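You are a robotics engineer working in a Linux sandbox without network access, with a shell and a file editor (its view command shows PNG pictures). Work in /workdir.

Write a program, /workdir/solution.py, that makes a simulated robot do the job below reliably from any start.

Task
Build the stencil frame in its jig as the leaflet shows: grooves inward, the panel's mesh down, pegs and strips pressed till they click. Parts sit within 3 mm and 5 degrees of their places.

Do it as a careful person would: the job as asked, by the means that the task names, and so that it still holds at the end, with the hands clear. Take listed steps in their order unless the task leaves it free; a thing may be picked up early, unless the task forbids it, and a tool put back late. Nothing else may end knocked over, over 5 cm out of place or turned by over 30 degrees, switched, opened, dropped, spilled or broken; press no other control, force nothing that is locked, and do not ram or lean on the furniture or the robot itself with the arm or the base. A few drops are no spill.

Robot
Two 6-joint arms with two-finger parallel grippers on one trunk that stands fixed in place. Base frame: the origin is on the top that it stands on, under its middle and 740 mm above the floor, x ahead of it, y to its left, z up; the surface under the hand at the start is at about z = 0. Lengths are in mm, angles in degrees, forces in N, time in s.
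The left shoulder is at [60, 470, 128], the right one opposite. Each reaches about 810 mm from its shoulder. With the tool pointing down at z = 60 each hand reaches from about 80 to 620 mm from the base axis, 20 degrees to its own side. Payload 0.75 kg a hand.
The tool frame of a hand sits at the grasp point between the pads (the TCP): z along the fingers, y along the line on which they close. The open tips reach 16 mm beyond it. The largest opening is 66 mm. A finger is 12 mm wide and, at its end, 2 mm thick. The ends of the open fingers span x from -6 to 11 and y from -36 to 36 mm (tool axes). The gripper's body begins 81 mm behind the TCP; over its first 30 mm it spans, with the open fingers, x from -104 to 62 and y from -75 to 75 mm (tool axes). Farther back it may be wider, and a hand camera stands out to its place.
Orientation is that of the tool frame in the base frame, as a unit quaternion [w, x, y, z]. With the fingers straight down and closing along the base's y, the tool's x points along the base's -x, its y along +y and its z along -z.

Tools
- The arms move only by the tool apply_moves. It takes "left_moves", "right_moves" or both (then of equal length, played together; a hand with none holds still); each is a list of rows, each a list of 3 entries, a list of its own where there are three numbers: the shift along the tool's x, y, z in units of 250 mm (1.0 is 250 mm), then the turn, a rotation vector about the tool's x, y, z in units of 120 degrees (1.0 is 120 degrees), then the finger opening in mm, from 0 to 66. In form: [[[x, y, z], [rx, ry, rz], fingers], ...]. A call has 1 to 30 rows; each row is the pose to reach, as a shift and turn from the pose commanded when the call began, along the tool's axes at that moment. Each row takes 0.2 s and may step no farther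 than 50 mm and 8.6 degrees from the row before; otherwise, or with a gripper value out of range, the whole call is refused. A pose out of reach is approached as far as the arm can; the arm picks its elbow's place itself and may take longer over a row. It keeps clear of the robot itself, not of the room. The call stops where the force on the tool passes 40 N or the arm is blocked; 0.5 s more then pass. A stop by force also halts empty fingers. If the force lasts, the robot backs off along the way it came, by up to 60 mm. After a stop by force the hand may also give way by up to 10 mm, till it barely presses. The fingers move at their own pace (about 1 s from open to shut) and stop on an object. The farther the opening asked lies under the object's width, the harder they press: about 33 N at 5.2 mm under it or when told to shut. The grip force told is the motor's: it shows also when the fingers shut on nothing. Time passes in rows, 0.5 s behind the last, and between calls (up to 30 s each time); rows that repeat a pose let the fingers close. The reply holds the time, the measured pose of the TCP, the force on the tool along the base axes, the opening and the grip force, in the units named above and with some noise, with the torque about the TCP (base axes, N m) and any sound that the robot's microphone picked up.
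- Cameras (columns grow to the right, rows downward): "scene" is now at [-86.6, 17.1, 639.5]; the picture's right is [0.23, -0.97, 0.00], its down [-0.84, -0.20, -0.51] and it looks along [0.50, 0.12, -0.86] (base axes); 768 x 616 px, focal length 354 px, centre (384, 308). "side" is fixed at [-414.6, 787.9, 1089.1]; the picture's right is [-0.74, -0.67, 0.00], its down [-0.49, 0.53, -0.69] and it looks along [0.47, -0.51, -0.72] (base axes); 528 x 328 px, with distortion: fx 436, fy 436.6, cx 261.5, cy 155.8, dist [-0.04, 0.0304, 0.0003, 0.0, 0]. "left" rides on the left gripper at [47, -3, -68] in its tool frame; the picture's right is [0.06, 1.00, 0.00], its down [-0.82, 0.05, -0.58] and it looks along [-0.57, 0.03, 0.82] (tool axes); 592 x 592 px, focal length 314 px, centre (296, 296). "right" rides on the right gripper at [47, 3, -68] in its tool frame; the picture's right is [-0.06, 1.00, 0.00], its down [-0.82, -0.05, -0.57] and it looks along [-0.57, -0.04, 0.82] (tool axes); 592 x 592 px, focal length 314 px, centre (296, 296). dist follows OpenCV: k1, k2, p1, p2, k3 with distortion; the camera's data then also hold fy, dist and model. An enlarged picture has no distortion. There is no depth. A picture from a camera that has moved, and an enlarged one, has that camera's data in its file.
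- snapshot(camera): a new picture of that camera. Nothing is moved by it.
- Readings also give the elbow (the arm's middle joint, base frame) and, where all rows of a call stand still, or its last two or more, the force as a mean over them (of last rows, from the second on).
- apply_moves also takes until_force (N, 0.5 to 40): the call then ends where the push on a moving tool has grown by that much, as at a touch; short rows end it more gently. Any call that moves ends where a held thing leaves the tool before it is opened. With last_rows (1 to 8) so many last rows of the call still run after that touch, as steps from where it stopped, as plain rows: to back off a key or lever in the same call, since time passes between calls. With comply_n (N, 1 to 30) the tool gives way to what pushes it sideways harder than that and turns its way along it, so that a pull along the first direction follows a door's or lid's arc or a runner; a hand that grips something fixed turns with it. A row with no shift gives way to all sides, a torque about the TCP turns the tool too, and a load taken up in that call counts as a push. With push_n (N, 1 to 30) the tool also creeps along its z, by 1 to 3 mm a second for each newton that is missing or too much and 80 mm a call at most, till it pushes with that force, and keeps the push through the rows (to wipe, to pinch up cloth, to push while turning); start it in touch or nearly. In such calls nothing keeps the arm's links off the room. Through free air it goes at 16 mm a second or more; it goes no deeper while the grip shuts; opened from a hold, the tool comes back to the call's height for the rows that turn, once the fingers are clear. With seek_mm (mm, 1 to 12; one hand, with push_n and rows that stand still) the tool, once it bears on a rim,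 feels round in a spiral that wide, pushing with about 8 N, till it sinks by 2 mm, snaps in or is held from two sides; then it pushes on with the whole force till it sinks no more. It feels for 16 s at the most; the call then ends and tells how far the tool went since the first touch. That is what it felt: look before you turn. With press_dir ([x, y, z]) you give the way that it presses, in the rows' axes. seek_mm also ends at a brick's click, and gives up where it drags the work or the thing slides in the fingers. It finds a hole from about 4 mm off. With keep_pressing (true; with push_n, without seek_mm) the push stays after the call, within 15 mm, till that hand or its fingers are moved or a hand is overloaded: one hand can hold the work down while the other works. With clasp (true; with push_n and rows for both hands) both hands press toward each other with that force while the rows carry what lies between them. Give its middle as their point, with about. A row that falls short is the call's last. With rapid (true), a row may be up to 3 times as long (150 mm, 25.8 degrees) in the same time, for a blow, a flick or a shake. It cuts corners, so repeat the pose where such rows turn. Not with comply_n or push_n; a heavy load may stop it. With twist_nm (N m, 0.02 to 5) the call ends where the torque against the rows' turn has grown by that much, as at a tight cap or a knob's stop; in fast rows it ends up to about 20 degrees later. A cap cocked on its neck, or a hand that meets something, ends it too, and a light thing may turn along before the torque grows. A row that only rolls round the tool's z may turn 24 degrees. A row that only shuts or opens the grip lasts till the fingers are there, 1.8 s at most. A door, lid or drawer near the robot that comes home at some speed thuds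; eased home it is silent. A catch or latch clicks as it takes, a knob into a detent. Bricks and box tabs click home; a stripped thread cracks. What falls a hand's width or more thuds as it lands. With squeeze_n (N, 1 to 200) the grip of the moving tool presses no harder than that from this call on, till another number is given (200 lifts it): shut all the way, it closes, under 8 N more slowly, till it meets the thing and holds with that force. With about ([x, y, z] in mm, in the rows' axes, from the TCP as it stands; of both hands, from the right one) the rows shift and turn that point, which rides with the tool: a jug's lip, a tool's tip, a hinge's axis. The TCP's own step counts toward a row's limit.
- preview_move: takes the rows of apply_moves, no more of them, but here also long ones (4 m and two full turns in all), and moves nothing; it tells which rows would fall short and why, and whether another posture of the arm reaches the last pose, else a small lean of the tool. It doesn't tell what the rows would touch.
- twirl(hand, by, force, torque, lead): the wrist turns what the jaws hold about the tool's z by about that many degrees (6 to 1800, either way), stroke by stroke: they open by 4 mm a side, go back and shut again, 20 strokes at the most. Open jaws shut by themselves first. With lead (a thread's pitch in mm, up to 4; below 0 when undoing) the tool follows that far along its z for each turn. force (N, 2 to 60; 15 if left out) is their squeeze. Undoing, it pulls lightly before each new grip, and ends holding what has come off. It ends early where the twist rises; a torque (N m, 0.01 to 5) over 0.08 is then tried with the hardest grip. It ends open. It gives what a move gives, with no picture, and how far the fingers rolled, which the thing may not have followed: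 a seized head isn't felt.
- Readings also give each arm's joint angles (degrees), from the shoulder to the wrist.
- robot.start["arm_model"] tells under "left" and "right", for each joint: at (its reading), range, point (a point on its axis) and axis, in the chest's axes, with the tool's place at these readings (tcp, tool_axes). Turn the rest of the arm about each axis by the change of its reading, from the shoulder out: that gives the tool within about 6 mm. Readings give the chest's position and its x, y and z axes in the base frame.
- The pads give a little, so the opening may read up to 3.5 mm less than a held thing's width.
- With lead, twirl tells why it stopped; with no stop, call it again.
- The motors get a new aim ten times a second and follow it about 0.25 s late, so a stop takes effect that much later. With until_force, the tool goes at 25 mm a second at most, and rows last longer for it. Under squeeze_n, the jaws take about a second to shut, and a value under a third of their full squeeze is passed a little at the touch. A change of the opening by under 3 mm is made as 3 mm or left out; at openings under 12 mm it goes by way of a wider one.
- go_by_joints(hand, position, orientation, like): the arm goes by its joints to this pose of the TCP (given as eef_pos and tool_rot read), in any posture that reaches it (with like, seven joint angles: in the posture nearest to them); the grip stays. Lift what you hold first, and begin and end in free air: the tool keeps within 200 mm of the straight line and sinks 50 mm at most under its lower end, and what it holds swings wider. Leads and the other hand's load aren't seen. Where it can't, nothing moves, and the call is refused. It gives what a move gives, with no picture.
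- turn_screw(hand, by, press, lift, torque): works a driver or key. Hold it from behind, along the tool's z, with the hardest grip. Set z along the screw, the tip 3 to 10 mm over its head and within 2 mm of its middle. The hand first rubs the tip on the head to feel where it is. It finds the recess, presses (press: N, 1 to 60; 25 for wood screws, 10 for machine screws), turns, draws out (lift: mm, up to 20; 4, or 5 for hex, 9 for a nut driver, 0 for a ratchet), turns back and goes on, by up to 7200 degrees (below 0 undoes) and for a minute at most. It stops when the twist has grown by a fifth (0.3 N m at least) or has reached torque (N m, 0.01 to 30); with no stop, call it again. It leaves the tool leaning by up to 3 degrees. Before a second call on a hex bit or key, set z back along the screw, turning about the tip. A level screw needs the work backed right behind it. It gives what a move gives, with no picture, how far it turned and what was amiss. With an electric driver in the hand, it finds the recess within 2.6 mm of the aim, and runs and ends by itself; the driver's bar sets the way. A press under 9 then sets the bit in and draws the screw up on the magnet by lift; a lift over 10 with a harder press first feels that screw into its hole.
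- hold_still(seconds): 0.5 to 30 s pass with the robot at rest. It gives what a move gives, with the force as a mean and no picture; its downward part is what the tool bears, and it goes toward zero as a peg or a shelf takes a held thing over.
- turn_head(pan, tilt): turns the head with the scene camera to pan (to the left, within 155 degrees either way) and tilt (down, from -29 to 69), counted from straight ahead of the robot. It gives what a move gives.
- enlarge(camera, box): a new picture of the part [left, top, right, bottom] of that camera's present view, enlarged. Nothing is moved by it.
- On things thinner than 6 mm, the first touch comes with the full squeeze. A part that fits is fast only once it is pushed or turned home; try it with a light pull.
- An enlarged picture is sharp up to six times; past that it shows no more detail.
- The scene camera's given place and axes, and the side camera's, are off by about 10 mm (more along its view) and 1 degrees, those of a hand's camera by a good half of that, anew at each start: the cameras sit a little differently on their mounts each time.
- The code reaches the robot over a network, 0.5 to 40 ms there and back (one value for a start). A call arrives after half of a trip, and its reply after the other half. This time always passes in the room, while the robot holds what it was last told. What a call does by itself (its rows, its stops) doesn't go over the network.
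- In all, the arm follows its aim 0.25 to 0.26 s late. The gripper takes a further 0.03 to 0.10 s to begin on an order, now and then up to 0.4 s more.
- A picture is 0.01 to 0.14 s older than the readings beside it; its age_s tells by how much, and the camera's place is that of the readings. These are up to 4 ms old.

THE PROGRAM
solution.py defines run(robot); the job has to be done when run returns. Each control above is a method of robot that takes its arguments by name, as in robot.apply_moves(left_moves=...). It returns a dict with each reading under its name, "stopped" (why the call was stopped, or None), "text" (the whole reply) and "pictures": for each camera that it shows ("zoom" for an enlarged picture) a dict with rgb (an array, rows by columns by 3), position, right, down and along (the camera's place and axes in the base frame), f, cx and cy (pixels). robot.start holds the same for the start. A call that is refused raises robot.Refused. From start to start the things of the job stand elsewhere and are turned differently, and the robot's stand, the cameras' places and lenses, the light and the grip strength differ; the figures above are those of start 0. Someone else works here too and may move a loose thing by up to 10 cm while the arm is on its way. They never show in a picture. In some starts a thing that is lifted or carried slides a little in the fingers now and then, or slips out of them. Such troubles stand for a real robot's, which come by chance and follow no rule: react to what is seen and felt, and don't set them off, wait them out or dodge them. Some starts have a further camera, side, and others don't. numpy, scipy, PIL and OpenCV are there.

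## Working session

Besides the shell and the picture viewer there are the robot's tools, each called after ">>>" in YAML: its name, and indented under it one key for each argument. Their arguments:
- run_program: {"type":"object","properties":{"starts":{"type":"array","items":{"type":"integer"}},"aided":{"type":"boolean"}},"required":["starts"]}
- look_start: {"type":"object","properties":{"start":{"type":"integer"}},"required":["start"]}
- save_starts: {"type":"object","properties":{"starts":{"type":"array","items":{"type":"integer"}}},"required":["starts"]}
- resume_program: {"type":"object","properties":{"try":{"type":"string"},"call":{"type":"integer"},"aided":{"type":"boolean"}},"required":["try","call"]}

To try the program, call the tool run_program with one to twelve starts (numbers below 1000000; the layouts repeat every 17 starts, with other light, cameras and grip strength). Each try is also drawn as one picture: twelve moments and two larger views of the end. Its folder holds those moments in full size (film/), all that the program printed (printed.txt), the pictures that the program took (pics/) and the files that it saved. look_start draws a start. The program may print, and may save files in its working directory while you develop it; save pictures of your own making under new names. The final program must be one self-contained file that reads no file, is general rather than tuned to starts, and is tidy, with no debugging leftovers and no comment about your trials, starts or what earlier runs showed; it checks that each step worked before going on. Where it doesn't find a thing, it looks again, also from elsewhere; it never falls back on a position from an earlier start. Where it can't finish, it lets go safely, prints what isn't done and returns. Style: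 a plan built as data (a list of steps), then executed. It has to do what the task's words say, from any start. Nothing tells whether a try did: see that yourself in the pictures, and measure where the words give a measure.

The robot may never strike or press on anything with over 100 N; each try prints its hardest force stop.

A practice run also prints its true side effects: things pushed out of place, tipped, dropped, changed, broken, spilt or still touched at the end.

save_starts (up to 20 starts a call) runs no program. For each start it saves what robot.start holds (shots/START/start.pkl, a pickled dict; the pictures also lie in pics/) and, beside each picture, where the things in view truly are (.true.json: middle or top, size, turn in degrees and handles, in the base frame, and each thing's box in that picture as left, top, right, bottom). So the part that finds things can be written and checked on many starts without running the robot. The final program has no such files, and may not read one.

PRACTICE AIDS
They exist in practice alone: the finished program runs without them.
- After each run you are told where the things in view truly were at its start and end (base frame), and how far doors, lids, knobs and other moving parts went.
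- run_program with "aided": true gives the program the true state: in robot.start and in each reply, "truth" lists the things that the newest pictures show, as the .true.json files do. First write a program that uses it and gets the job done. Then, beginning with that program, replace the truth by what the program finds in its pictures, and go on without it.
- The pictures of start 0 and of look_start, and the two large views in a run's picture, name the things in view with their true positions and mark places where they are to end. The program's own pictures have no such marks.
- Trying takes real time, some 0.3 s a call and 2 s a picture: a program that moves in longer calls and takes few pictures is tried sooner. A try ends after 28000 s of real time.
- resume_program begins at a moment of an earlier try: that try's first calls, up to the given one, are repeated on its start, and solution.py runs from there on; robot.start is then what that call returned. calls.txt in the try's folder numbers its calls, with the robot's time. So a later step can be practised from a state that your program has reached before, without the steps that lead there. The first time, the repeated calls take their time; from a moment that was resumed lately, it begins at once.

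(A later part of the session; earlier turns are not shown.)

```bash
cd /workdir && cat src/g_hand.py src/h_survey.py src/i_find.py
```

```text
# ---------------------------------------------------------------- driving one arm

SAG = np.array([0, 0.21, 0.12, 0.65, 0.5, 0])               # degrees for each N m of the arm's weight
STICKING = np.array([0.18, 0.62, 0.58, 0.2, 0.3, 0.27])     # degrees that a joint trails its command
SCATTER = np.array([0.1, 0.14, 0.2, 0.15, 0.18, 0.18])      # how exactly a joint goes where it is sent
STIFFNESS = np.array([2.0, 2.0, 2.5, 0.9, 0.9, 0.5])        # N m for each degree
JOINT_SETS = np.array(list(itertools.product((False, True), repeat=6)))[1:]
WIDE = 66.0


class Trouble(Exception):
    """A step did not go as planned."""


class Hand:
    """One arm: keeps track of its command, and makes up for the sag and friction of its joints."""

    def __init__(self, robot, name):
        self.robot, self.name = robot, name
        self.side = 1 if name == 'left' else -1
        self.signs = np.array([-1, 1, 1, -1, 1, -1]) if name == 'left' else np.ones(6)
        self.nominal = self.arm = Arm(self.side)
        self.learnt = np.zeros((2, 6))
        self.sightings, self.tint = [], np.ones(3)
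        self.held, self.grip = None, ORIGIN         # the part in the fingers, and the tool's pose in that part's frame
        self.width = 0                              # the opening at which it was gripped
        self.read(robot.start)
        self.asked = WIDE if self.opening > 60 else float(self.opening)
        self.command, self.sure = self.nominal.tool(self.q), False

    def read(self, reply):
        """Takes the joint angles that agree best with all readings."""
        self.reply = reply
        q = np.delete(reply[self.name + '_joint angles'], 2) * self.signs
        told = pose(Rotation.from_quat(np.roll(reply[self.name + '_tool_rot'], -1)).as_matrix(), reply[self.name + '_eef_pos'])
        trust = np.array([1, 1, 1, 1.2, 1.2, 1.2])
        rows = np.vstack([self.nominal.slopes(q) * trust[:, None], 1.6 * np.eye(6)])
        self.q = q + np.linalg.lstsq(rows, np.r_[gap(self.nominal.tool(q), told) * trust, np.zeros(6)], rcond=None)[0]
        self.opening = reply[self.name + '_grip_width']

    @property
    def tool(self):
        return self.arm.tool(self.q)

    def gripper(self):
        """The shapes of the gripper, each with its pose."""
        return [(fingers_at(round(self.opening * 2) * 5), self.tool), (PALM, self.tool)]

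    def picture(self, zoom=1):
        """A view from the hand's camera, at the place where the arm's model puts it."""
        if zoom == 1:
            picture = self.robot.snapshot(camera=self.name)['pictures'][self.name]
            self.picture_size = np.array(picture['rgb'].shape[1::-1])
        else:
            box = np.outer((1 - 1 / zoom, 1 + 1 / zoom), self.picture_size / 2).astype(int)
            picture = self.robot.enlarge(camera=self.name, box=box.ravel().tolist())['pictures']['zoom']
        view = View(picture, tint=self.tint)
        self.q = self.nominal.joints(view.told @ inverse(self.nominal.mount))
        view.camera = self.tool @ self.arm.mount
        view.hiding = [(self.gripper()[0][0], inverse(self.arm.mount), 1.5)]
        return view

    def trail(self, q, way):
        """How far the joints end from their command after going up (1), down (-1) or nowhere (0)."""
        weight = self.nominal.weight_on_joints(q)
        sticking = STICKING + np.abs(weight) * (0, 0.087, 0, 0.1, 0.1, 0)
        return SAG * weight - way * sticking + (self.learnt[0] * (1 - way) + self.learnt[1] * (1 + way)) / 2

    def learn(self, goal, way, gain):
        miss = np.clip(self.q - goal, -1, 1)
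        self.learnt += gain * miss * [way < 0, way > 0]

    def anchor(self, q):
        """Goes to a posture in free air by a call that leaves no doubt about the command."""
        command = self.nominal.tool(q)
        self.read(self.robot.go_by_joints(hand=self.name, position=command[:3, 3].tolist(),
                                          orientation=np.roll(Rotation.from_matrix(command[:3, :3]).as_quat(), 1).tolist(),
                                          like=np.insert(q * self.signs, 2, 0).tolist()))
        self.command, self.sure = command, not self.reply['stopped']

    def send(self, commands):
        """Plays commanded joint angles, one set a row. Tells whether they ran to their end."""
        poses = [self.command]
        for goal in self.nominal.tool(np.array(commands)):
            step = gap(poses[-1], goal)
            count = math.ceil(max(norm(step[:3]) / 48, norm(step[3:]) / 8.2, 1))
            poses += [nudged(poses[-1], step * (i + 1) / count) for i in range(count)]
        for first in range(1, len(poses), 21):
            batch = np.array(poses[first:first + 21])
            rows = [[(s[:3, 3] / 250).tolist(), (turn_vec(s[:3, :3]) / 120).tolist(), self.asked]
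                    for s in inverse(self.command) @ batch]
            self.read(self.robot.apply_moves(**{self.name + '_moves': rows}))
            self.command = batch[-1]
            if self.reply['stopped']:
                self.command, self.sure = self.nominal.tool(self.q - self.trail(self.q, 0)), False
            if self.held and abs(self.opening - self.width) > 4:
                raise Trouble(f'the {self.held.kind} has slipped in the fingers')
            if self.reply['stopped']:
                return False
        return True

    def follow(self, path, rest=0):
        """Takes the joints through the postures of a path, one a row."""
        path = np.array(path)
        moves = np.diff(np.vstack([self.q, path]), axis=0)
        ways = np.sign(moves) * (np.abs(np.cumsum(moves[::-1], 0)[::-1]) + np.abs(np.cumsum(moves, 0)) > 0.2)
        commands = path - self.trail(path, ways)
        done = self.send(list(commands) + [commands[-1]] * rest)
        if done and np.abs(self.q - path[-1]).max() < 1.5:
            self.learn(path[-1], ways[-1], 0.3)
        return done

    def line(self, goal, step=25):
        """The postures along the straight way to a pose of the tool, slowing toward its end."""
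        way = gap(self.tool, goal)
        count = math.ceil(max(norm(way[:3]) / step, norm(way[3:]) / 5, 1)) + 1
        shares = np.minimum((np.arange(count) + 1) / (count - 0.7), 1)
        return self.arm.joints(np.array([nudged(self.tool, way * share) for share in shares]))

    def slide(self, goal, step=25, rest=0):
        path = self.line(goal, step)
        if joint_room(path).min() < -5:
            raise Trouble(f'the {self.name} arm cannot go that way')
        return self.follow(path, rest)

    def ease(self, step, rows):
        """Turns some joints slowly by a step, and leaves the others where they stick."""
        start, goal = self.nominal.joints(self.command), self.q + step - self.trail(self.q + step, np.sign(step))
        return self.send([start + (goal - start) * (step != 0) * min(i / rows, 1) for i in range(1, rows + 2)])

    def set_fingers(self, opening, rest=0):
        self.asked = float(np.clip(opening, 0, WIDE))
        return self.send([self.nominal.joints(self.command)] * (1 + rest))

    def settle(self, goal, point, slack, tries=10):
        """Brings a point of the tool to its goal by the fewest and finest joints. Gives what is left, in slacks."""
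        for attempt in range(tries + 1):
            miss = gap(self.tool @ pose(at=point), goal @ pose(at=point)) / slack
            left = max(norm(miss[:2]), np.abs(miss[2:]).max())
            if left < 1 + 0.1 * attempt or attempt == tries:
                return left
            slopes = self.arm.slopes(self.q, point) / np.array(slack)[:, None]
            best = math.inf, np.zeros(6)
            for used in JOINT_SETS:
                step = np.zeros(6)
                step[used] = np.linalg.lstsq(slopes[:, used], miss, rcond=None)[0]
                cost = norm(miss - slopes @ step) ** 2 + 0.4 * norm(slopes * SCATTER * used) ** 2
                if cost < best[0] and np.abs(step).max() < 4:
                    best = cost, step
            aim, way = self.q + best[1], np.sign(best[1])
            if not self.send([aim - self.trail(aim, way)] * 3):
                return math.inf
            self.learn(aim, way, 0.5)
# ---------------------------------------------------------------- finding the station

def stitched(tiles):
    """One picture out of enlarged parts of the same view."""
    f = tiles[0]['f']
    starts = [-np.array([t['cx'], t['cy']]) * f / t['f'] for t in tiles]
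    low = np.floor(np.min(starts, 0))
    size = np.ceil(np.max([s + np.array(t['rgb'].shape[1::-1]) * f / t['f'] for s, t in zip(starts, tiles)], 0) - low)
    rgb = np.zeros((int(size[1]), int(size[0]), 3), np.uint8)
    for start, tile in zip(starts, tiles):
        scale = f / tile['f']
        shift = start - low + (scale - 1) / 2
        warp = np.array([[scale, 0, shift[0]], [0, scale, shift[1]]])
        cv2.warpAffine(tile['rgb'], warp, rgb.shape[1::-1], rgb, cv2.INTER_LINEAR, cv2.BORDER_TRANSPARENT)
    axes = {key: np.mean([t[key] for t in tiles], 0) for key in ('position', 'right', 'down', 'along')}
    return dict(axes, rgb=rgb, f=f, cx=-low[0], cy=-low[1])


def blobs(mask, least):
    """The pixels, as columns and rows, of each patch of a mask that has at least so many."""
    count, labels, stats, _ = cv2.connectedComponentsWithStats(mask.astype(np.uint8))
    for i in range(1, count):
        x, y, w, h, area = stats[i]
        if area >= least:
            yield np.argwhere(labels[y:y + h, x:x + w] == i)[:, ::-1] + (x, y)


def fit_camera(view, others, reach, sigma=(20, 20, 20, 3, 3, 3)):
    """The camera's pose in the jig's frame, its covariance and the traces, from the station's edges."""
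    def layout(x):
        back = inverse(nudged(view.camera, x))
        around = [(shape, back @ at, 1.5) for shape, at in others] + view.hiding
        return [(view, shape, back, around + [(s, back, 0.5) for s in STATION[:3] if s is not shape]) for shape in STATION]
    x, covariance, traces = solve(layout, sigma, reach)
    return nudged(view.camera, x), covariance, traces


def aimed(view):
    """The view's camera, turned so that the jig's corners fall on the yellow in its picture."""
    pixels = view.pixels(CORNERS.skin(4)[CORNERS.skin(4)[:, 2] > 31])
    yellow = cv2.copyMakeBorder(cv2.GaussianBlur(np.maximum(view.evidence('yellow'), 0), (0, 0), 3), 1, 1, 1, 1, cv2.BORDER_CONSTANT)
    shifts = np.array(list(itertools.product(range(-75, 76, 3), repeat=2)))
    column, row = np.moveaxis(np.clip(pixels + shifts[:, None] + 1, 0, view.size + 1).astype(int), -1, 0)
    right, down = shifts[yellow[row, column].sum(1).argmax()] * 180 / math.pi / view.f
    return view.camera @ pose(turn((down, -right, 0)))


def find_station(picture):
    """The poses of the robot's base and of the picture's camera in the jig's frame, or None."""
    view = View(picture)
    patches = [view.on_level(p, 30) for p in blobs(view.evidence('yellow') > 0, (view.f / 70) ** 2)]
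    spots = np.array([p.mean(0) for p in patches if 30 < np.ptp(p, axis=0).max() < 90]).reshape(-1, 3)
    wanted = np.array([(x * 128, y * 101, 30) for x in (1, -1) for y in (1, -1)])
    guesses = []
    for a, b in itertools.permutations(spots, 2):
        if abs(norm(a - b) - 2 * math.hypot(128, 101)) < 25:
            yaw = math.degrees(math.atan2(*(a - b)[1::-1]) - math.atan2(101, 128))
            jig = pose(rot_z(yaw), (a + b) / 2 * (1, 1, 0))
            if norm(carry(jig, wanted)[:, None] - spots, axis=2).min(1).max() < 20:
                view.camera = inverse(jig) @ view.told
                camera, _, traces = fit_camera(view, [], 10)
                guesses.append((support(traces, 1.0), camera))
    score, camera = max(guesses, key=lambda g: g[0], default=(0, None))
    if score < 0.3:
        return None
    heading = turn_vec(camera[:3, :3] @ view.told[:3, :3].T)[2]
    aim = view.told[:3, 3] + view.told[:3, 2] * 300
    return pose(rot_z(heading), (camera[:3, 3] + camera[:3, 2] * 300 - rot_z(heading) @ aim) * (1, 1, 0)), camera


def colour_cast(views):
    """The factors on red, green and blue by which a camera's pictures of the board differ from its colour."""
    spots = np.array([(x, y, BOARD_TOP) for x in range(-430, 431, 10) for y in range(-155, 156, 10) if max(abs(x) - 30, abs(y)) > 135])
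    seen = []
    for view in views:
        pixels = view.pixels(spots)
        column, row = pixels[((pixels > 0) & (pixels < view.size - 1)).all(1)].astype(int).T
        seen.append(view.rgb[row, column] + 1.0)
    seen = np.vstack(seen)
    ratios = seen / seen[:, 1:2] / BOARD_COLOUR
    ratios = ratios[(np.abs(ratios - 1) < 0.2).all(1) & (seen[:, 1] > 45)]
    cast = np.median(ratios, axis=0) if len(ratios) else np.ones(3)
    close = (np.abs(ratios - cast) < 0.05).all(1)
    return ratios[close].mean(0) if close.any() else cast
# ---------------------------------------------------------------- finding the parts

KIT = {'long bar': 2, 'short bar': 2, 'peg': 4, 'panel': 1, 'strip': 6}
RESTING = {'long bar': [rot_x(a) for a in (0, 90, 180, 270)],       # the ways in which a part can lie
           'short bar': [rot_x(a) for a in (0, 90, 180, 270)],
           'panel': [np.eye(3)],
           'strip': [rot_x(a) for a in (0, 40, -40, 90, -90, 180)],
           'peg': [rot_y(a) for a in (92, 73, 106, 0, 180)]}
SURE = {'long bar': 0.5, 'short bar': 0.5, 'panel': 0.4, 'strip': 0.3, 'peg': 0.25}     # least score of a true find
SMALL = ('peg', 'strip')


class Part:
    """A part of the kit, with the views that show it where it is now."""

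    def __init__(self, kind, at, views=(), score=0.0, edges=0):
        self.kind, self.shape, self.pose = kind, SHAPES[kind], at
        self.views, self.score, self.edges = list(views), score, edges
        self.place = None

    @property
    def body(self):
        return self.shape, self.pose

    def overlaps(self, other):
        inside = other.shape.distance(carry(inverse(other.pose) @ self.pose, self.shape.skin(5))) < 1
        return inside.mean() > 0.3 or norm(self.pose[:3, 3] - other.pose[:3, 3]) < 9


def around(point, bodies, reach):
    return [(shape, at) for shape, at in bodies if shape.distance(carry(inverse(at), [point]))[0] < reach]


def fit_pose(shape, guess, views, bodies, reach, sigma=(10, 10, 10, 8, 8, 15), ground=None):
    """The pose of a shape that fits the views best, and its traces. With a ground, it is brought to rest on that."""
    near = around(guess[:3, 3], bodies, shape.radius + 40)
    backs = [inverse(view.camera) for view in views]
    hiding = [[(s, back @ at, 0.5) for s, at in near] + view.hiding for view, back in zip(views, backs)]
    way = unit(guess[:3, 3] - views[-1].camera[:3, 3])

    def fitted(start, span, slack):
        x, _, traces = solve(lambda x: [(v, shape, b @ nudged(start, x), h) for v, b, h in zip(views, backs, hiding)],
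                             sigma, span, prior=lambda x: np.array([x[:3] @ way / slack]))
        return nudged(start, x), traces

    if ground is None:
        return fitted(guess, reach, math.inf)
    at, traces = fitted(ground.dropped(shape, guess, way), reach, 2.0)
    landed = ground.dropped(shape, at, way, 15)
    return fitted(landed, 1.0, 1.0) if norm(landed - at) > 0.8 else (at, traces)


def outline_mask(view, shape, at, low, size):
    """The pixels that a shape covers in a window of a view."""
    mask = np.zeros(size[::-1], np.uint8)
    seen = inverse(view.camera) @ at
    for solid in shape.solids:
        local = carry(seen, solid.corners)
        if local[:, 2].max() > 5:
            pixels = np.clip(view.project(local) - low, -8000, 8000)
            cv2.fillConvexPoly(mask, cv2.convexHull((pixels * 8).round().astype(np.int32)), 1, shift=3)
    return mask > 0


class Patch:
    """The evidence for a small part in a window of a view, less what other things explain or may hide."""

    def __init__(self, view, kind, point, radius, bodies):
        self.view, self.shape = view, SHAPES[kind]
        middle, half = view.pixels(point), radius * view.f / norm(point - view.camera[:3, 3]) * 1.3
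        self.low, self.size = (middle - half).astype(int), np.array([int(2 * half)] * 2)
        move = np.c_[np.eye(2), -self.low]
        self.map = cv2.warpAffine(view.evidence(self.shape.colour), move, tuple(self.size.tolist()), flags=cv2.INTER_NEAREST)
        for shape, at in around(point, bodies, radius + 40) + [(s, view.camera @ seen) for s, seen, _ in view.hiding]:
            mask = outline_mask(view, shape, at, self.low, self.size)
            if shape.colour in (self.shape.colour, None):
                self.map[cv2.dilate(mask.astype(np.uint8), disc(5)) > 0] = 0
            else:
                self.map[mask & (self.map < 0)] *= 0.3

    def agreement(self, at):
        """From 0 to 1, how well the part's outline at a pose agrees with the evidence."""
        own = outline_mask(self.view, self.shape, at, self.low, self.size)
        ring = cv2.dilate(own.astype(np.uint8), np.ones((self.size[0] // 12 | 1,) * 2, np.uint8)) > own
        wrong = np.maximum(-self.map[own], 0).sum() + np.maximum(self.map[ring], 0).sum()
        right = np.maximum(self.map[own], 0).sum()
        return (right + 10) / (right + wrong + 10)

    def best_place(self, at):
        """The evidence under the outline where it fits best, and the part's pose there."""
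        own = outline_mask(self.view, self.shape, at, self.low, self.size).astype(np.uint8)
        x, y, w, h = cv2.boundingRect(own)
        if w * h == 0:
            return 0, at
        _, value, _, corner = cv2.minMaxLoc(cv2.matchTemplate(self.map, np.float32(own[y:y + h, x:x + w]), cv2.TM_CCORR))
        return value, pose(at[:3, :3], self.view.on_level(self.view.pixels(at[:3, 3]) + corner - (x, y), at[2, 3]))


def oddness(kind, at):
    """Degrees from the nearest way in which the part could lie on a level top."""
    if kind == 'peg':
        return min(abs(angle_between(at[2, :3], UP) - angle_between(lie[2], UP)) for lie in RESTING[kind])
    return min(angle_between(at[2, :3], lie[2]) for lie in RESTING[kind])


def rated(kind, guess, views, bodies, reach, ground=None, **how):
    """The part that fits the views best near a guess, with a score from 0 to 1."""
    at, traces = fit_pose(SHAPES[kind], guess, views, bodies, reach, ground=ground, **how)
    counts = [t.count for t in traces]
    score = support(traces, 0.4) * min(1, sum(counts) / 35)
    if kind in SMALL and sum(counts):
        patches = [Patch(view, kind, at[:3, 3], SHAPES[kind].radius, bodies) for view, n in zip(views, counts) if n]
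        score *= np.average([p.agreement(at) for p in patches], weights=[n for n in counts if n])
    return Part(kind, at, views, score, sum(t.expected for t in traces))


def long_axis(points):
    """Middle, direction in degrees, length and width of the narrowest box round some points on a level."""
    middle, (a, b), angle = cv2.minAreaRect(points[:, :2].astype(np.float32))
    return np.r_[middle, points[0, 2]], angle + (0 if a > b else 90), max(a, b), min(a, b)


def outline_guesses(view, kind, point, bodies):
    """For each way of lying, the poses near a point at which a small part's outline covers its colour best."""
    shape = SHAPES[kind]
    patch = Patch(view, kind, point, 1.6 * shape.radius, bodies)
    guesses, yaws = [], range(0, 360, 15) if kind == 'peg' else range(0, 180, 6)
    for lie in RESTING[kind]:
        tried = [patch.best_place(pose(rot_z(yaw) @ lie, point)) for yaw in (yaws if kind != 'peg' or abs(lie[2, 2]) < 0.9 else [0])]
        tried.sort(key=lambda t: -t[0])
        if kind == 'strip':
            yaw = math.degrees(math.atan2(tried[0][1][1, 0], tried[0][1][0, 0]))
            yaws = yaw + np.arange(-9, 10, 3)
        guesses += [tried[0]] + [t for t in tried if kind == 'peg' and t[1][:3, 2] @ tried[0][1][:3, 2] < 0.8][:1]
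    most = max(value for value, _ in guesses)
    return [at for value, at in guesses if value > max(0.5 * most, 15 * view.scale ** 2)]


def small_guesses(view, kind, free, bodies):
    mask = ((view.evidence(SHAPES[kind].colour) > 0.5) & free).astype(np.uint8)
    mask = cv2.morphologyEx(mask, cv2.MORPH_CLOSE, disc(4 * view.scale))
    for patch in blobs(mask, SHAPES[kind].radius ** 2 / 10 * view.scale ** 2):
        points = view.on_level(patch, 15)
        if np.ptp(points, axis=0).max() < 6 * SHAPES[kind].radius and on_table(points.mean(0)) and np.ptp(points, axis=0)[:2].min() > 4:
            yield outline_guesses(view, kind, points.mean(0), bodies)


def panel_guesses(view, kind, free, bodies):
    mask = cv2.morphologyEx(((view.evidence('pink') > 0) & free).astype(np.uint8), cv2.MORPH_CLOSE, disc(4 * view.scale))
    for patch in blobs(mask, 5000 * view.scale ** 2):
        middle, yaw, _, _ = long_axis(view.on_level(patch[::5], 27))
        yield [pose(rot_z(yaw), middle) @ pose(at=(x, y, -8)) for x in (-6, 0, 6) for y in (-6, 0, 6)]


def bar_guesses(view, kind, free, bodies):
    red = view.image[..., 0]
    mask = (red < 0.75 * cv2.morphologyEx(red, cv2.MORPH_CLOSE, disc(10 * view.scale))) & (view.evidence('wood') > 0) & free
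    for patch in blobs(mask, 120 * view.scale ** 2):
        middle, yaw, length, width = long_axis(view.on_level(patch, 25))
        if 50 < length < 72 and width < 11:
            yield [pose(rot_z(yaw + flip), middle) @ pose(at=(x, -SLOT_Y, -10))
                   for flip in (0, 180) for x in ((-45, 45) if kind == 'long bar' else (0,))]


GUESSES = {'long bar': bar_guesses, 'short bar': bar_guesses, 'panel': panel_guesses, 'strip': small_guesses, 'peg': small_guesses}


def on_table(point):
    return abs(point[0]) < 760 and -335 < point[1] < 375


def best_of(kind, guesses, views, bodies, ground):
    """The best fit that any of some guesses leads to; fits that could lie so by themselves come first."""
    fits = [rated(kind, guess, views, bodies, 2.5 if kind in SMALL else 6, ground) for guess in guesses]
    return max(fits, key=lambda p: p.score * p.edges ** 0.3 * (1 - 0.3 * ramp(oddness(kind, p.pose), 4, 20)),
               default=Part(kind, ORIGIN))


def search(view, kinds, known, ground, scenery):
    """Parts of some kinds that a view shows besides the known ones."""
    found = []

    def lacking(kind):
        return sum(p.kind == kind for p in known + found) < KIT[kind]

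    for _ in range(3):
        bodies, before, fits = scenery + [p.body for p in known + found], len(found), []
        for kind in filter(lacking, kinds):
            taken = [outline_mask(view, s, at, 0, view.size) for s, at in bodies if s.colour in (SHAPES[kind].colour, None)]
            free = cv2.erode(np.uint8(~np.any(taken, axis=0)), disc(4 * view.scale)) > 0
            fits += [best_of(kind, guesses, [view], bodies, ground) for guesses in GUESSES[kind](view, kind, free, bodies)]
        for part in sorted(fits, key=lambda p: -p.score):
            if part.score > SURE[part.kind] and lacking(part.kind) and not any(part.overlaps(p) for p in known + found):
                found.append(part)
        if len(found) == before:
            break
    return found
```

```bash
cd /workdir && cat src/j_room.py src/k_grasp.py src/l_cell.py
```

```text
# ---------------------------------------------------------------- keeping clear

FINGER = make_fingers(0).skin(3)
FINGER = np.vstack([FINGER[FINGER[:, 2] > -12], make_fingers(0).skin(9)])
FINGER = FINGER[FINGER[:, 1] >= 0]
PALM_SKIN = PALM.skin(22)
ARM_RADIUS = 45


def finger_points(opening):
    one = FINGER + (0, opening / 2, 0)
    return np.vstack([one, one * (1, -1, 1)])


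def apart(tools, opening, bodies):
    """How far the fingers and the palm, at each of some tool poses, stay from some bodies."""
    out = np.full((2, len(tools)), np.inf)
    for shape, at in bodies:
        local = inverse(at) @ tools
        near = np.flatnonzero(norm(local[:, :3, 3] - shape.centre, axis=1) < shape.radius + 260)
        for row, points in zip(out, (finger_points(opening), PALM_SKIN)):
            if len(near):
                distance = shape.distance(carry(local[near], points).reshape(-1, 3)).reshape(len(near), -1).min(1)
                row[near] = np.minimum(row[near], distance)
    return out


class Room:
    """The terrain with the margins that the parts of an arm keep from it."""

    def __init__(self, terrain):
        self.terrain = terrain

    @functools.lru_cache(maxsize=8)
    def wider(self, margin):
        return self.terrain.grown(margin)

    def for_fingers(self, tools, opening, margin):
        return self.wider(margin).clearance(carry(tools, finger_points(opening)))

    def for_arm(self, arm, postures):
        """The height that is to spare under the palm and the forearm, for each posture."""
        elbow, wrist, tools = arm.chain(postures)
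        forearm = wrist[:, None] + (elbow - wrist)[:, None] * np.linspace(0, 0.8, 5)[:, None]
        return np.minimum(self.wider(12).clearance(carry(tools, PALM_SKIN)),
                          self.wider(ARM_RADIUS).clearance(forearm) - ARM_RADIUS)

    def for_travel(self, hand, postures, bodies=()):
        """The room that a hand and its load have at each posture, over the terrain and beside some bodies."""
        tools = hand.arm.tool(postures)
        opening = max(hand.opening, hand.asked)
        room = np.minimum(self.for_fingers(tools, opening, 12), self.for_arm(hand.arm, postures))
        room = np.minimum(room, apart(tools, opening, bodies).min(0))
        if hand.held:
            load = carry(tools @ inverse(hand.grip), hand.held.shape.skin(10))
            room = np.minimum(room, self.wider(12).clearance(load))
            for shape, at in bodies:
                room = np.minimum(room, shape.distance(carry(inverse(at), load.reshape(-1, 3))).reshape(len(load), -1).min(1))
        return room


def rows_through(arm, postures, pace=1.0):
    """Rows along straight ways, in joint angles, from posture to posture; gentle at both ends."""
    postures = np.array(postures)
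    fine = np.vstack([np.linspace(a, b, 25)[:-1] for a, b in zip(postures, postures[1:])] + [postures[-1:]])
    tools = arm.tool(fine)
    steps = gap(tools[:-1], tools[1:])
    cost = np.max([norm(steps[:, :3], axis=1) / 40, norm(steps[:, 3:], axis=1) / 7, np.abs(np.diff(fine, axis=0)).max(1) / 12], 0)
    length = np.r_[0, np.cumsum(cost / pace + 1e-9)]
    pitch = np.r_[0.5, np.ones(max(math.ceil(length[-1] - 1.3), 0)), 0.55, 0.25]
    marks = np.cumsum(pitch) / pitch.sum() * length[-1]
    return np.array([np.interp(marks, length, joint) for joint in fine.T]).T


def raised(arm, q, height, drawn_in):
    """A posture whose tool is higher and nearer to the shoulder; by the shoulder alone if need be."""
    tool = arm.tool(q)
    straight = arm.joints(shifted(tool, height * UP + drawn_in * unit((arm.foot - tool)[:3, 3] * (1, 1, 0))))
    if joint_room(straight) > 2 and np.abs(straight - q).max() < 70:
        return straight
    return np.maximum(q - (0, height / 7, 0, 0, 0, 0), np.minimum(q, JOINT_RANGE[0]))


def route(hand, goal, room, bodies, detours):
    """Rows that take a hand to a posture clear of everything, or None."""
    ends = np.minimum(room.for_travel(hand, np.array([hand.q, goal]), bodies) - 3, 8)
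    lifts = ((0, 0), (35, 0), (70, 0), (40, 60), (120, 0), (90, 120), (190, 0), (190, 120))
    for via, lift in itertools.product([[]] + [[q] for q in detours], lifts):
        postures = [hand.q] + [raised(hand.arm, q, *lift) for q in [hand.q] + via + [goal]] + [goal]
        checked = rows_through(hand.arm, postures, 0.4)
        points = hand.arm.tool(np.vstack([hand.q, checked]))[:, :3, 3]
        wanted = np.minimum(ends[0] + norm(points[1:] - points[0], axis=1) / 6, ends[1] + norm(points[1:] - points[-1], axis=1) / 6)
        if (room.for_travel(hand, checked, bodies) >= np.minimum(wanted, 22)).all():
            return rows_through(hand.arm, postures, 0.8 if hand.held else 1)
    return None
# ---------------------------------------------------------------- ways of holding the parts

PINCH = np.array([3.5, 0, 11])      # the middle of the pads' ends, in the tool's axes
STAND_BACK = 55                     # a gripper comes and goes along its fingers for so many mm
X, Y, Z = np.eye(3)


def bar_pinches(reach):
    places = list(itertools.product(range(-reach, reach + 1, 25), (1, -1)))
    return ([((x, 0, -side), Y, -side * Z, 45, 34, abs(x) / 50) for x, side in places]
            + [((x, 8 * side, 0), Z, -side * Y, 45, 20, 1 + abs(x) / 50) for x, side in places])


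# Where the pads meet, the axis they close along, the way they come, how far that may lean, width, cost.
PINCHES = {
    'long bar': bar_pinches(75),
    'short bar': bar_pinches(50),
    'panel': [((x, 64.45, 9.5), Y, -Z, 45, 10, abs(x) / 50) for x in (-60, -30, 0, 30, 60)]
    + [((94.5, y, 9.5), X, -Z, 45, 10, 1 + abs(y) / 50) for y in (-30, 0, 30)],
    'peg': [((0, 0, 9.5), Y, -Z, 120, 18, 0), ((0, 0, -8), Y, Z, 120, 7.8, 0.3), ((2, 0, -7), Y, -X, 30, 7.8, 1.5),
            ((10, 0, 9), Z, -X, 0, 12, 2), ((1, 0, 0), Z, -X, 0, 30, 2.5)],
    'strip': [((x, 0, z), Y, -Z, 60, 23, abs(x) / 30 + (z - 5.5) / 2) for x in (-22, -11, 0, 11, 22) for z in (5.5, 7.5)]
    + [((x, 0, 1.5), Y, Z, 60, 23, 0.5 + abs(x) / 30) for x in (-22, 0, 22)]
    + [((x, 0, -5.5), Y, Z, 45, 5.2, 1 + abs(x) / 30) for x in (-18, 0, 18)]
    + [((x, 10, 4.5), Z, -Y, 30, 8, 1 + abs(x) / 30) for x in (-22, -11, 0, 11, 22)]}
SYMMETRY = {'long bar': 1, 'short bar': 1, 'panel': 2, 'strip': 2, 'peg': 24}       # turns about z that change nothing


def back(distance):
    """A move of the tool backward along its fingers."""
    return pose(at=(0, 0, -distance))


def alike(kind):
    return np.array([pose(rot_z(360 * i / SYMMETRY[kind])) for i in range(SYMMETRY[kind])])


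def grippers_apart(tools, opening, other_opening):
    """The room between a gripper at each of some poses and another one at the origin; palms count as larger."""
    room = apart(tools, opening, [(PALM, ORIGIN)]).min(0) - 8
    fingers, palm = apart(tools, opening, [(fingers_at(round(other_opening) * 10), ORIGIN)])
    return np.min([room, fingers, palm - 8], 0)


class Grasps:
    """The tool's poses in a part's frame by which it can be held; those that its symmetry makes alike are adjacent."""

    def __init__(self, kind):
        shape, rows = SHAPES[kind], []
        for place, axis, way, lean, width, cost in PINCHES[kind]:
            for angle, spin in itertools.product(range(-lean, lean + 1, 15), (0,) if kind == 'peg' and lean > 90 else (0, 180)):
                grip = pose(np.c_[np.cross(axis, way), axis, way] @ rot_y(angle) @ rot_z(spin), place) @ pose(at=-PINCH)
                skin = carry(inverse(grip), shape.skin(4))
                if PALM.distance(skin).min() > 8 and fingers_at(round(width) * 10 + 60).distance(skin).min() > 0.9:
                    rows += [(turned @ grip, width, cost) for turned in alike(kind)]
        self.kind = kind
        self.grips, self.widths, self.costs = (np.array(column) for column in zip(*rows))

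    def hold(self, hand, index):
        return Hold(hand, self.grips[index], self.widths[index], self.widths[index] + TAKING_ROOM, None)

    def best_alike(self, costs):
        copies = SYMMETRY[self.kind]
        return np.repeat(costs.reshape(-1, copies).min(1), copies)


GRASPS = {kind: Grasps(kind) for kind in KIT}


def strain(arm, tools):
    """A cost for coming near the limits of the joints, at some poses and on the way there."""
    spare = np.minimum(joint_room(arm.joints(tools)), joint_room(arm.joints(tools @ back(STAND_BACK))) + 3)
    return np.where(spare > 5, 10 / np.clip(spare, 5, 25), np.inf)


def standing(hand, tools, widths, room):
    """The cost of having the gripper at each of some poses near the table, and how far it may open there."""
    costs = strain(hand.arm, tools) + 5 * (1 + tools[:, 2, 2])
    costs[(tools[:, 2, 2] > -0.4) | (joint_room(hand.arm.joints(shifted(tools, 35 * UP))) < 1)] = np.inf
    openings = np.zeros(len(tools))
    for width in np.unique(widths):
        index = np.flatnonzero(np.isfinite(costs) & (widths == width))
        index = index[room.for_fingers(tools[index], width, 1) > 0.7]
        over = room.for_arm(hand.arm, hand.arm.joints(tools[index]))
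        index, extra = index[over > 5], 15 / np.minimum(over[over > 5], 30)
        for side, margin, penalty in ((7, 4, 0), (5, 2, 1), (3.5, 1, 3)):
            height = room.for_fingers(tools[index], width + 2 * side, margin)
            fit = height > 0.7
            openings[index[fit]] = width + 2 * side
            costs[index[fit]] += extra[fit] + penalty + 1.5 / np.minimum(height[fit], 3)
            index, extra = index[~fit], extra[~fit]
    return np.where(openings > 0, costs, np.inf), openings


def arms_apart(hand, postures, other, other_postures):
    """The distance between the middle lines of both forearms and wrists."""
    def line(arm, q):
        elbow, wrist, tool = arm.chain(q)
        palm = tool[..., :3, 3] - 110 * tool[..., :3, 2]
        return np.stack([elbow + (wrist - elbow) * s for s in (0, 0.25, 0.5, 0.75, 1)] + [palm], -2)
    return norm(line(hand.arm, postures)[..., None, :] - line(other.arm, other_postures)[..., None, :, :], axis=-1).min((-1, -2))


@functools.lru_cache(maxsize=None)
def meeting_poses():
    """Poses for a part between the hands, low over the mat, in the base's frame."""
    rng = np.random.default_rng(2)
    turns = np.vstack([Rotation.random(4000, rng).as_matrix(),
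                       [turn(np.r_[rng.normal(0, 12, 2), 0]) @ rot_z(rng.uniform(0, 360)) for _ in range(1500)]])
    return np.array([pose(rot, rng.uniform((170, -70, 90), (330, 70, 230))) for rot in turns])


def meeting(kind, giver, grip, taker, next_grip, room):
    """The best pose at which one hand can take a part from the other, or None."""
    poses = giver.arm.base @ meeting_poses()
    costs = meeting_poses()[:, :3, 3] @ (0.008, 0, 0.015) + (1 - poses[:, 2, 2]) * {'panel': 12, 'peg': 0}.get(kind, 1)
    for hand, at in ((giver, grip), (taker, next_grip)):
        tools = poses @ at
        costs = costs + 2 * strain(hand.arm, tools) + 2 * (1 + tools[:, 2, 2]) ** 2
    for at in poses[np.argsort(costs)[:min(np.isfinite(costs).sum(), 60)]]:
        first, second = (hand.arm.joints(at @ g @ np.array([ORIGIN, back(STAND_BACK)])) for hand, g in ((giver, grip), (taker, next_grip)))
        if (min(room.for_arm(giver.arm, first).min(), room.for_arm(taker.arm, second).min(),
                room.wider(12).clearance(carry(at, SHAPES[kind].skin(10)))) > 35
                and arms_apart(giver, first[0], taker, second[0]) > 115):
            return at
    return None


Hold = collections.namedtuple('Hold', 'hand grip width opening at')     # at: the part's pose when it is taken
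HAND_OVER = 3.0     # the cost of passing a part to the other hand
TAKING_ROOM = 12    # how much wider than the part the fingers open for it


def wrists_apart(grips, next_grips):
    return norm((grips @ back(110))[..., :3, 3] - (next_grips @ back(110))[..., :3, 3], axis=-1)


def passing(grips, widths, next_grips, next_widths, least=2.5):
    """For pairs of grips, the cost of passing a part from the first to the second."""
    seen, wrists = inverse(grips) @ next_grips, wrists_apart(grips, next_grips)
    widths, next_widths = np.broadcast_arrays(widths, next_widths)
    room = np.where(wrists > 120 + 4 * least, np.inf, 0)
    for a, b in set(zip(widths, next_widths)):
        for mine, theirs, stand in ((a, b + TAKING_ROOM, 0), (a + TAKING_ROOM, b, 0), (a, b + TAKING_ROOM, 25)):
            live = (room > least) & (widths == a) & (next_widths == b)
            tools = seen[live] @ back(stand)
            room[live] = np.min([room[live], grippers_apart(tools, theirs, mine), grippers_apart(inverse(tools), mine, theirs)], 0)
    return np.where(room > least, HAND_OVER + 6 / np.clip(room, 2, 12) + ramp(wrists, 180, 130), np.inf)


def two_holds(grasps, starts, taker, finish, limit):
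    """Chains of holds in which the other hand takes the part and seats it, the cheapest first."""
    grips, widths = np.array([h.grip for _, h in starts]), np.array([h.width for _, h in starts])
    costs = np.array([c for c, _ in starts])[:, None] + finish + grasps.costs
    costs[wrists_apart(grips[:, None], grasps.grips) < 130] = np.inf
    order = np.argsort(costs, axis=None)[:min((costs < limit - HAND_OVER).sum(), 6000)]
    for first in range(0, len(order), 400):
        a, b = np.unravel_index(order[first:first + 400], costs.shape)
        totals = costs[a, b] + passing(grips[a], widths[a], grasps.grips[b], grasps.widths[b])
        for k in np.argsort(totals)[:min((totals < limit).sum(), 25)]:
            yield totals[k], [starts[a[k]][1], grasps.hold(taker, b[k])]


def three_holds(grasps, starts, helper, finish, limit):
    """Chains of holds in which the other hand takes the part and gives it back, the cheapest first."""
    def row(grip, width):
        return passing(grip, width, grasps.grips, grasps.widths) + grasps.costs / 2

    ends = finish + grasps.costs
    if starts[0][0] + ends.min() + 2 * HAND_OVER + 1 < limit:
        lasts = np.argsort(ends[::SYMMETRY[grasps.kind]])[:5] * SYMMETRY[grasps.kind]
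        firsts = starts[:2] + list({h.width: (c, h) for c, h in starts[:1:-1]}.values())
        onward = grasps.best_alike(np.min([row(grasps.grips[i], grasps.widths[i]) + ends[i] for i in lasts], 0))
        totals = np.array([c + row(h.grip, h.width) + onward for c, h in firsts])
        for k in np.argsort(totals, axis=None)[:min((totals < limit).sum(), 25)]:
            a, b = np.unravel_index(k, totals.shape)
            yield totals[a, b], [firsts[a][1], grasps.hold(helper, b)]


def chain_of_holds(kind, starts, finish, hands, room):
    """The cost of the cheapest way to a place from one of some first holds, and its first one or two holds.

    starts lists a cost, the cost of seating from there and a hold; finish has that cost for each hand and grasp.
    """
    best = min(((cost + seating, [hold]) for cost, seating, hold in starts), key=lambda way: way[0], default=(np.inf, None))
    best = best if np.isfinite(best[0]) else (np.inf, None)
    for chains, (giver, taker) in itertools.product((two_holds, three_holds), (hands, hands[::-1])):
        own = sorted(((cost, hold) for cost, _, hold in starts if hold.hand is giver), key=lambda start: start[0])
        for total, (first, second) in chains(GRASPS[kind], own, taker, finish[taker if chains is two_holds else giver], best[0]) if own else ():
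            at = meeting(kind, giver, first.grip, taker, second.grip, room)
            if at is not None:
                best = total, [first, second._replace(at=at)]
                break
    return best
# ---------------------------------------------------------------- the robot and what it knows

class Cell:
    """Both hands, the head camera and all that is known about the table."""

    def __init__(self, robot):
        self.robot = robot
        self.hands = [Hand(robot, name) for name in ('left', 'right')]
        self.parts = []
        self.head = None            # the head camera's pose in the jig's frame

    def other(self, hand):
        return self.hands[hand is self.hands[0]]

    # -- what is where

    def loose(self, kind=None):
        return [p for p in self.parts if p.place is None and kind in (None, p.kind) and all(p is not h.held for h in self.hands)]

    def lying(self, but=None):
        return [p for p in self.parts if p is not but and all(p is not h.held for h in self.hands)]

    def bodies(self, but=None):
        return self.scenery + [p.body for p in self.lying(but)]

    def room(self, but=None):
        return Room(self.fixed.plus(p.body for p in self.lying(but)))

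    # -- getting about

    @staticmethod
    def parked(hand):
        return hand.nominal.joints(pose(rot_z(15 * hand.side) @ DOWN, (311, 537 * hand.side, 300)))

    def travel(self, hand, goal, rest=0):
        """Takes a hand to a posture, clear of the table, the other hand and its load."""
        other = self.other(hand)
        bodies = other.gripper() + ([(other.held.shape, other.tool @ inverse(other.grip))] if other.held else [])
        if joint_room(goal) < -3:
            raise Trouble(f'the {hand.name} arm cannot reach there')
        detours = [hand.nominal.joints(pose(rot_z(-50 * hand.side) @ DOWN, (280, 230 * hand.side, 280))), self.parked(hand)]
        for _ in range(3):
            if not hand.sure:
                hand.anchor(hand.q - hand.trail(hand.q, 0))
            rows = route(hand, goal, self.room(), bodies, detours)
            if rows is None:
                break
            if hand.follow(rows, rest) and np.abs(hand.q - goal).max() < 4:
                return
            hand.sure = False
        raise Trouble(f'the {hand.name} arm found no clear way')

    def park(self, hand):
        if np.abs(hand.q - self.parked(hand)).max() > 4:
            self.travel(hand, self.parked(hand))

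    # -- looking over the table

    def head_picture(self, pixels):
        """An enlarged picture of the part of the head camera's view that holds some pixels."""
        (left, top), (right, bottom) = np.clip([pixels.min(0), pixels.max(0)], 0, self.head_size)
        columns, rows = math.ceil((right - left) / 200), math.ceil((bottom - top) / 160)
        width = min(max((right - left) / columns, (bottom - top) / rows * 1.25), self.head_size[0] / columns)
        xs = np.linspace(left, max(right - width, 0), columns).clip(0, self.head_size[0] - width - 2)
        ys = np.linspace(top, max(bottom - width * 0.8, 0), rows).clip(0, self.head_size[1] - width * 0.8 - 2)
        return stitched([self.robot.enlarge(camera='scene', box=[int(x), int(y), int(x) + int(width) + 2, int(y) + int(width * 0.8) + 2])
                         ['pictures']['zoom'] for y in ys for x in xs])

    def set_up(self):
        """Parks the arms, finds the jig and measures how each arm and its camera are really built."""
        for hand in self.hands:
            hand.anchor(self.parked(hand))
        for pan, tilt in ((0, 52), (0, 44), (20, 52), (-20, 52)):
            self.robot.turn_head(pan=pan, tilt=tilt)
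            whole = View(self.robot.snapshot(camera='scene')['pictures']['scene'])
            self.head_size = whole.size
            self.table_pixels = whole.pixels([(x, y, 20) for x, y in ((40, 430), (200, 660), (750, 660)) for y in (y, -y)])
            picture = self.head_picture(self.table_pixels)
            station = find_station(picture)
            if station:
                break
        else:
            raise Trouble('the jig is not to be seen')
        base, camera = station
        self.head_tint = colour_cast([View(picture, camera)])
        self.head = fit_camera(View(picture, camera, tint=self.head_tint), [], 1.5)[0]
        self.scenery = [(shape, ORIGIN) for shape in (CORNERS, RACKS, JIG, BACKDROP)] + [(PEDESTALS, base)]
        self.fixed = Terrain().plus([(BOARD, ORIGIN), (POLE, base)] + self.scenery)
        self.ground = Terrain().plus((shape, ORIGIN) for shape in STATION).grown(-3)
        self.survey(picture)
        for hand in self.hands:
            hand.arm = Arm(hand.side, base)
        for hand in self.hands:
            self.calibrate(hand)

    def survey(self, picture=None):
        """Looks over the whole table: keeps the parts that are still there and seeks the others."""
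        if picture is None:
            for hand in self.hands:
                self.park(hand)
            picture = self.head_picture(self.table_pixels)
        view = View(picture, self.head, tint=self.head_tint)
        for part in self.loose():
            again = rated(part.kind, part.pose, [view], self.bodies(part), 2, self.ground)
            if again.score < SURE[part.kind] or norm(gap(again.pose, part.pose)[:3]) > 6:
                self.parts.remove(part)
        for kinds in (('long bar', 'short bar', 'panel'), ('strip',), ('peg',)):
            self.parts += search(view, kinds, self.parts, self.ground, self.scenery)

    # -- calibration

    def calibration_postures(self, hand, count):
        """Postures, as unlike each other as can be, from which the camera sees the jig; the first from afar."""
        rng, room = np.random.default_rng(1), self.room()
        marks = np.array([(0, 0, 30), (-hand.side * 110, 70, 30), (-hand.side * 110, -70, 30), (hand.side * 90, 0, 30)])
        reach = rng.uniform(190, 340, 1500)
        tools = np.array([pose(turn(np.r_[rng.normal(0, 24, 2), 0]) @ rot_z(rng.uniform(0, 360)) @ DOWN) for _ in reach])
        cameras = tools @ hand.arm.mount
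        tools = shifted(tools, rng.choice(marks, len(reach)) - cameras[:, :3, 3] - cameras[:, :3, 2] * reach[:, None])
        postures = hand.arm.joints(tools)
        good = np.flatnonzero((joint_room(postures) > 8) & (cameras[:, 2, 2] < -0.6))
        good = good[(room.for_fingers(tools[good], WIDE, 45) > 55) & (room.for_arm(hand.arm, postures[good]) > 70)
                    & (room.wider(45).clearance(carry(tools[good], PALM_SKIN)) > 40)]
        postures, spread = postures[good], np.array([20, 20, 30, 35, 25, 70])
        chosen = [postures[np.argmax(reach[good] - 400 * cameras[good, 2, 2])]]
        while len(chosen) < count:
            chosen.append(postures[norm((postures[:, None] - chosen) / spread, axis=2).min(1).argmax()])
        ordered = [chosen.pop(0)]
        while chosen:
            ordered.append(chosen.pop(np.abs(chosen - ordered[-1]).max(1).argmin()))
        return ordered

    def sight(self, hand, view, reach):
        """Adds what a view shows of the station to the hand's calibration, and corrects the view by it."""
        camera, covariance, traces = fit_camera(view, [p.body for p in self.lying()], reach)
        good = support(traces) > 0.4 and sum(t.count for t in traces) > 40
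        if good:
            hand.sightings.append((hand.q, camera, covariance))
            hand.arm = calibrated(hand.arm, hand.sightings)[0]
        view.camera = hand.tool @ hand.arm.mount
        return good

    def calibrate(self, hand):
        views = []
        for q in self.calibration_postures(hand, 9):
            self.travel(hand, q)
            view = hand.picture()
            view.camera = aimed(view) if len(views) < 4 else view.camera
            if self.sight(hand, view, 8 if len(views) < 5 else 4):
                views.append(view)
        if len(views) < 5:
            raise Trouble(f'the {hand.name} camera cannot make out the jig')
        hand.tint = colour_cast(views)
        self.park(hand)
```

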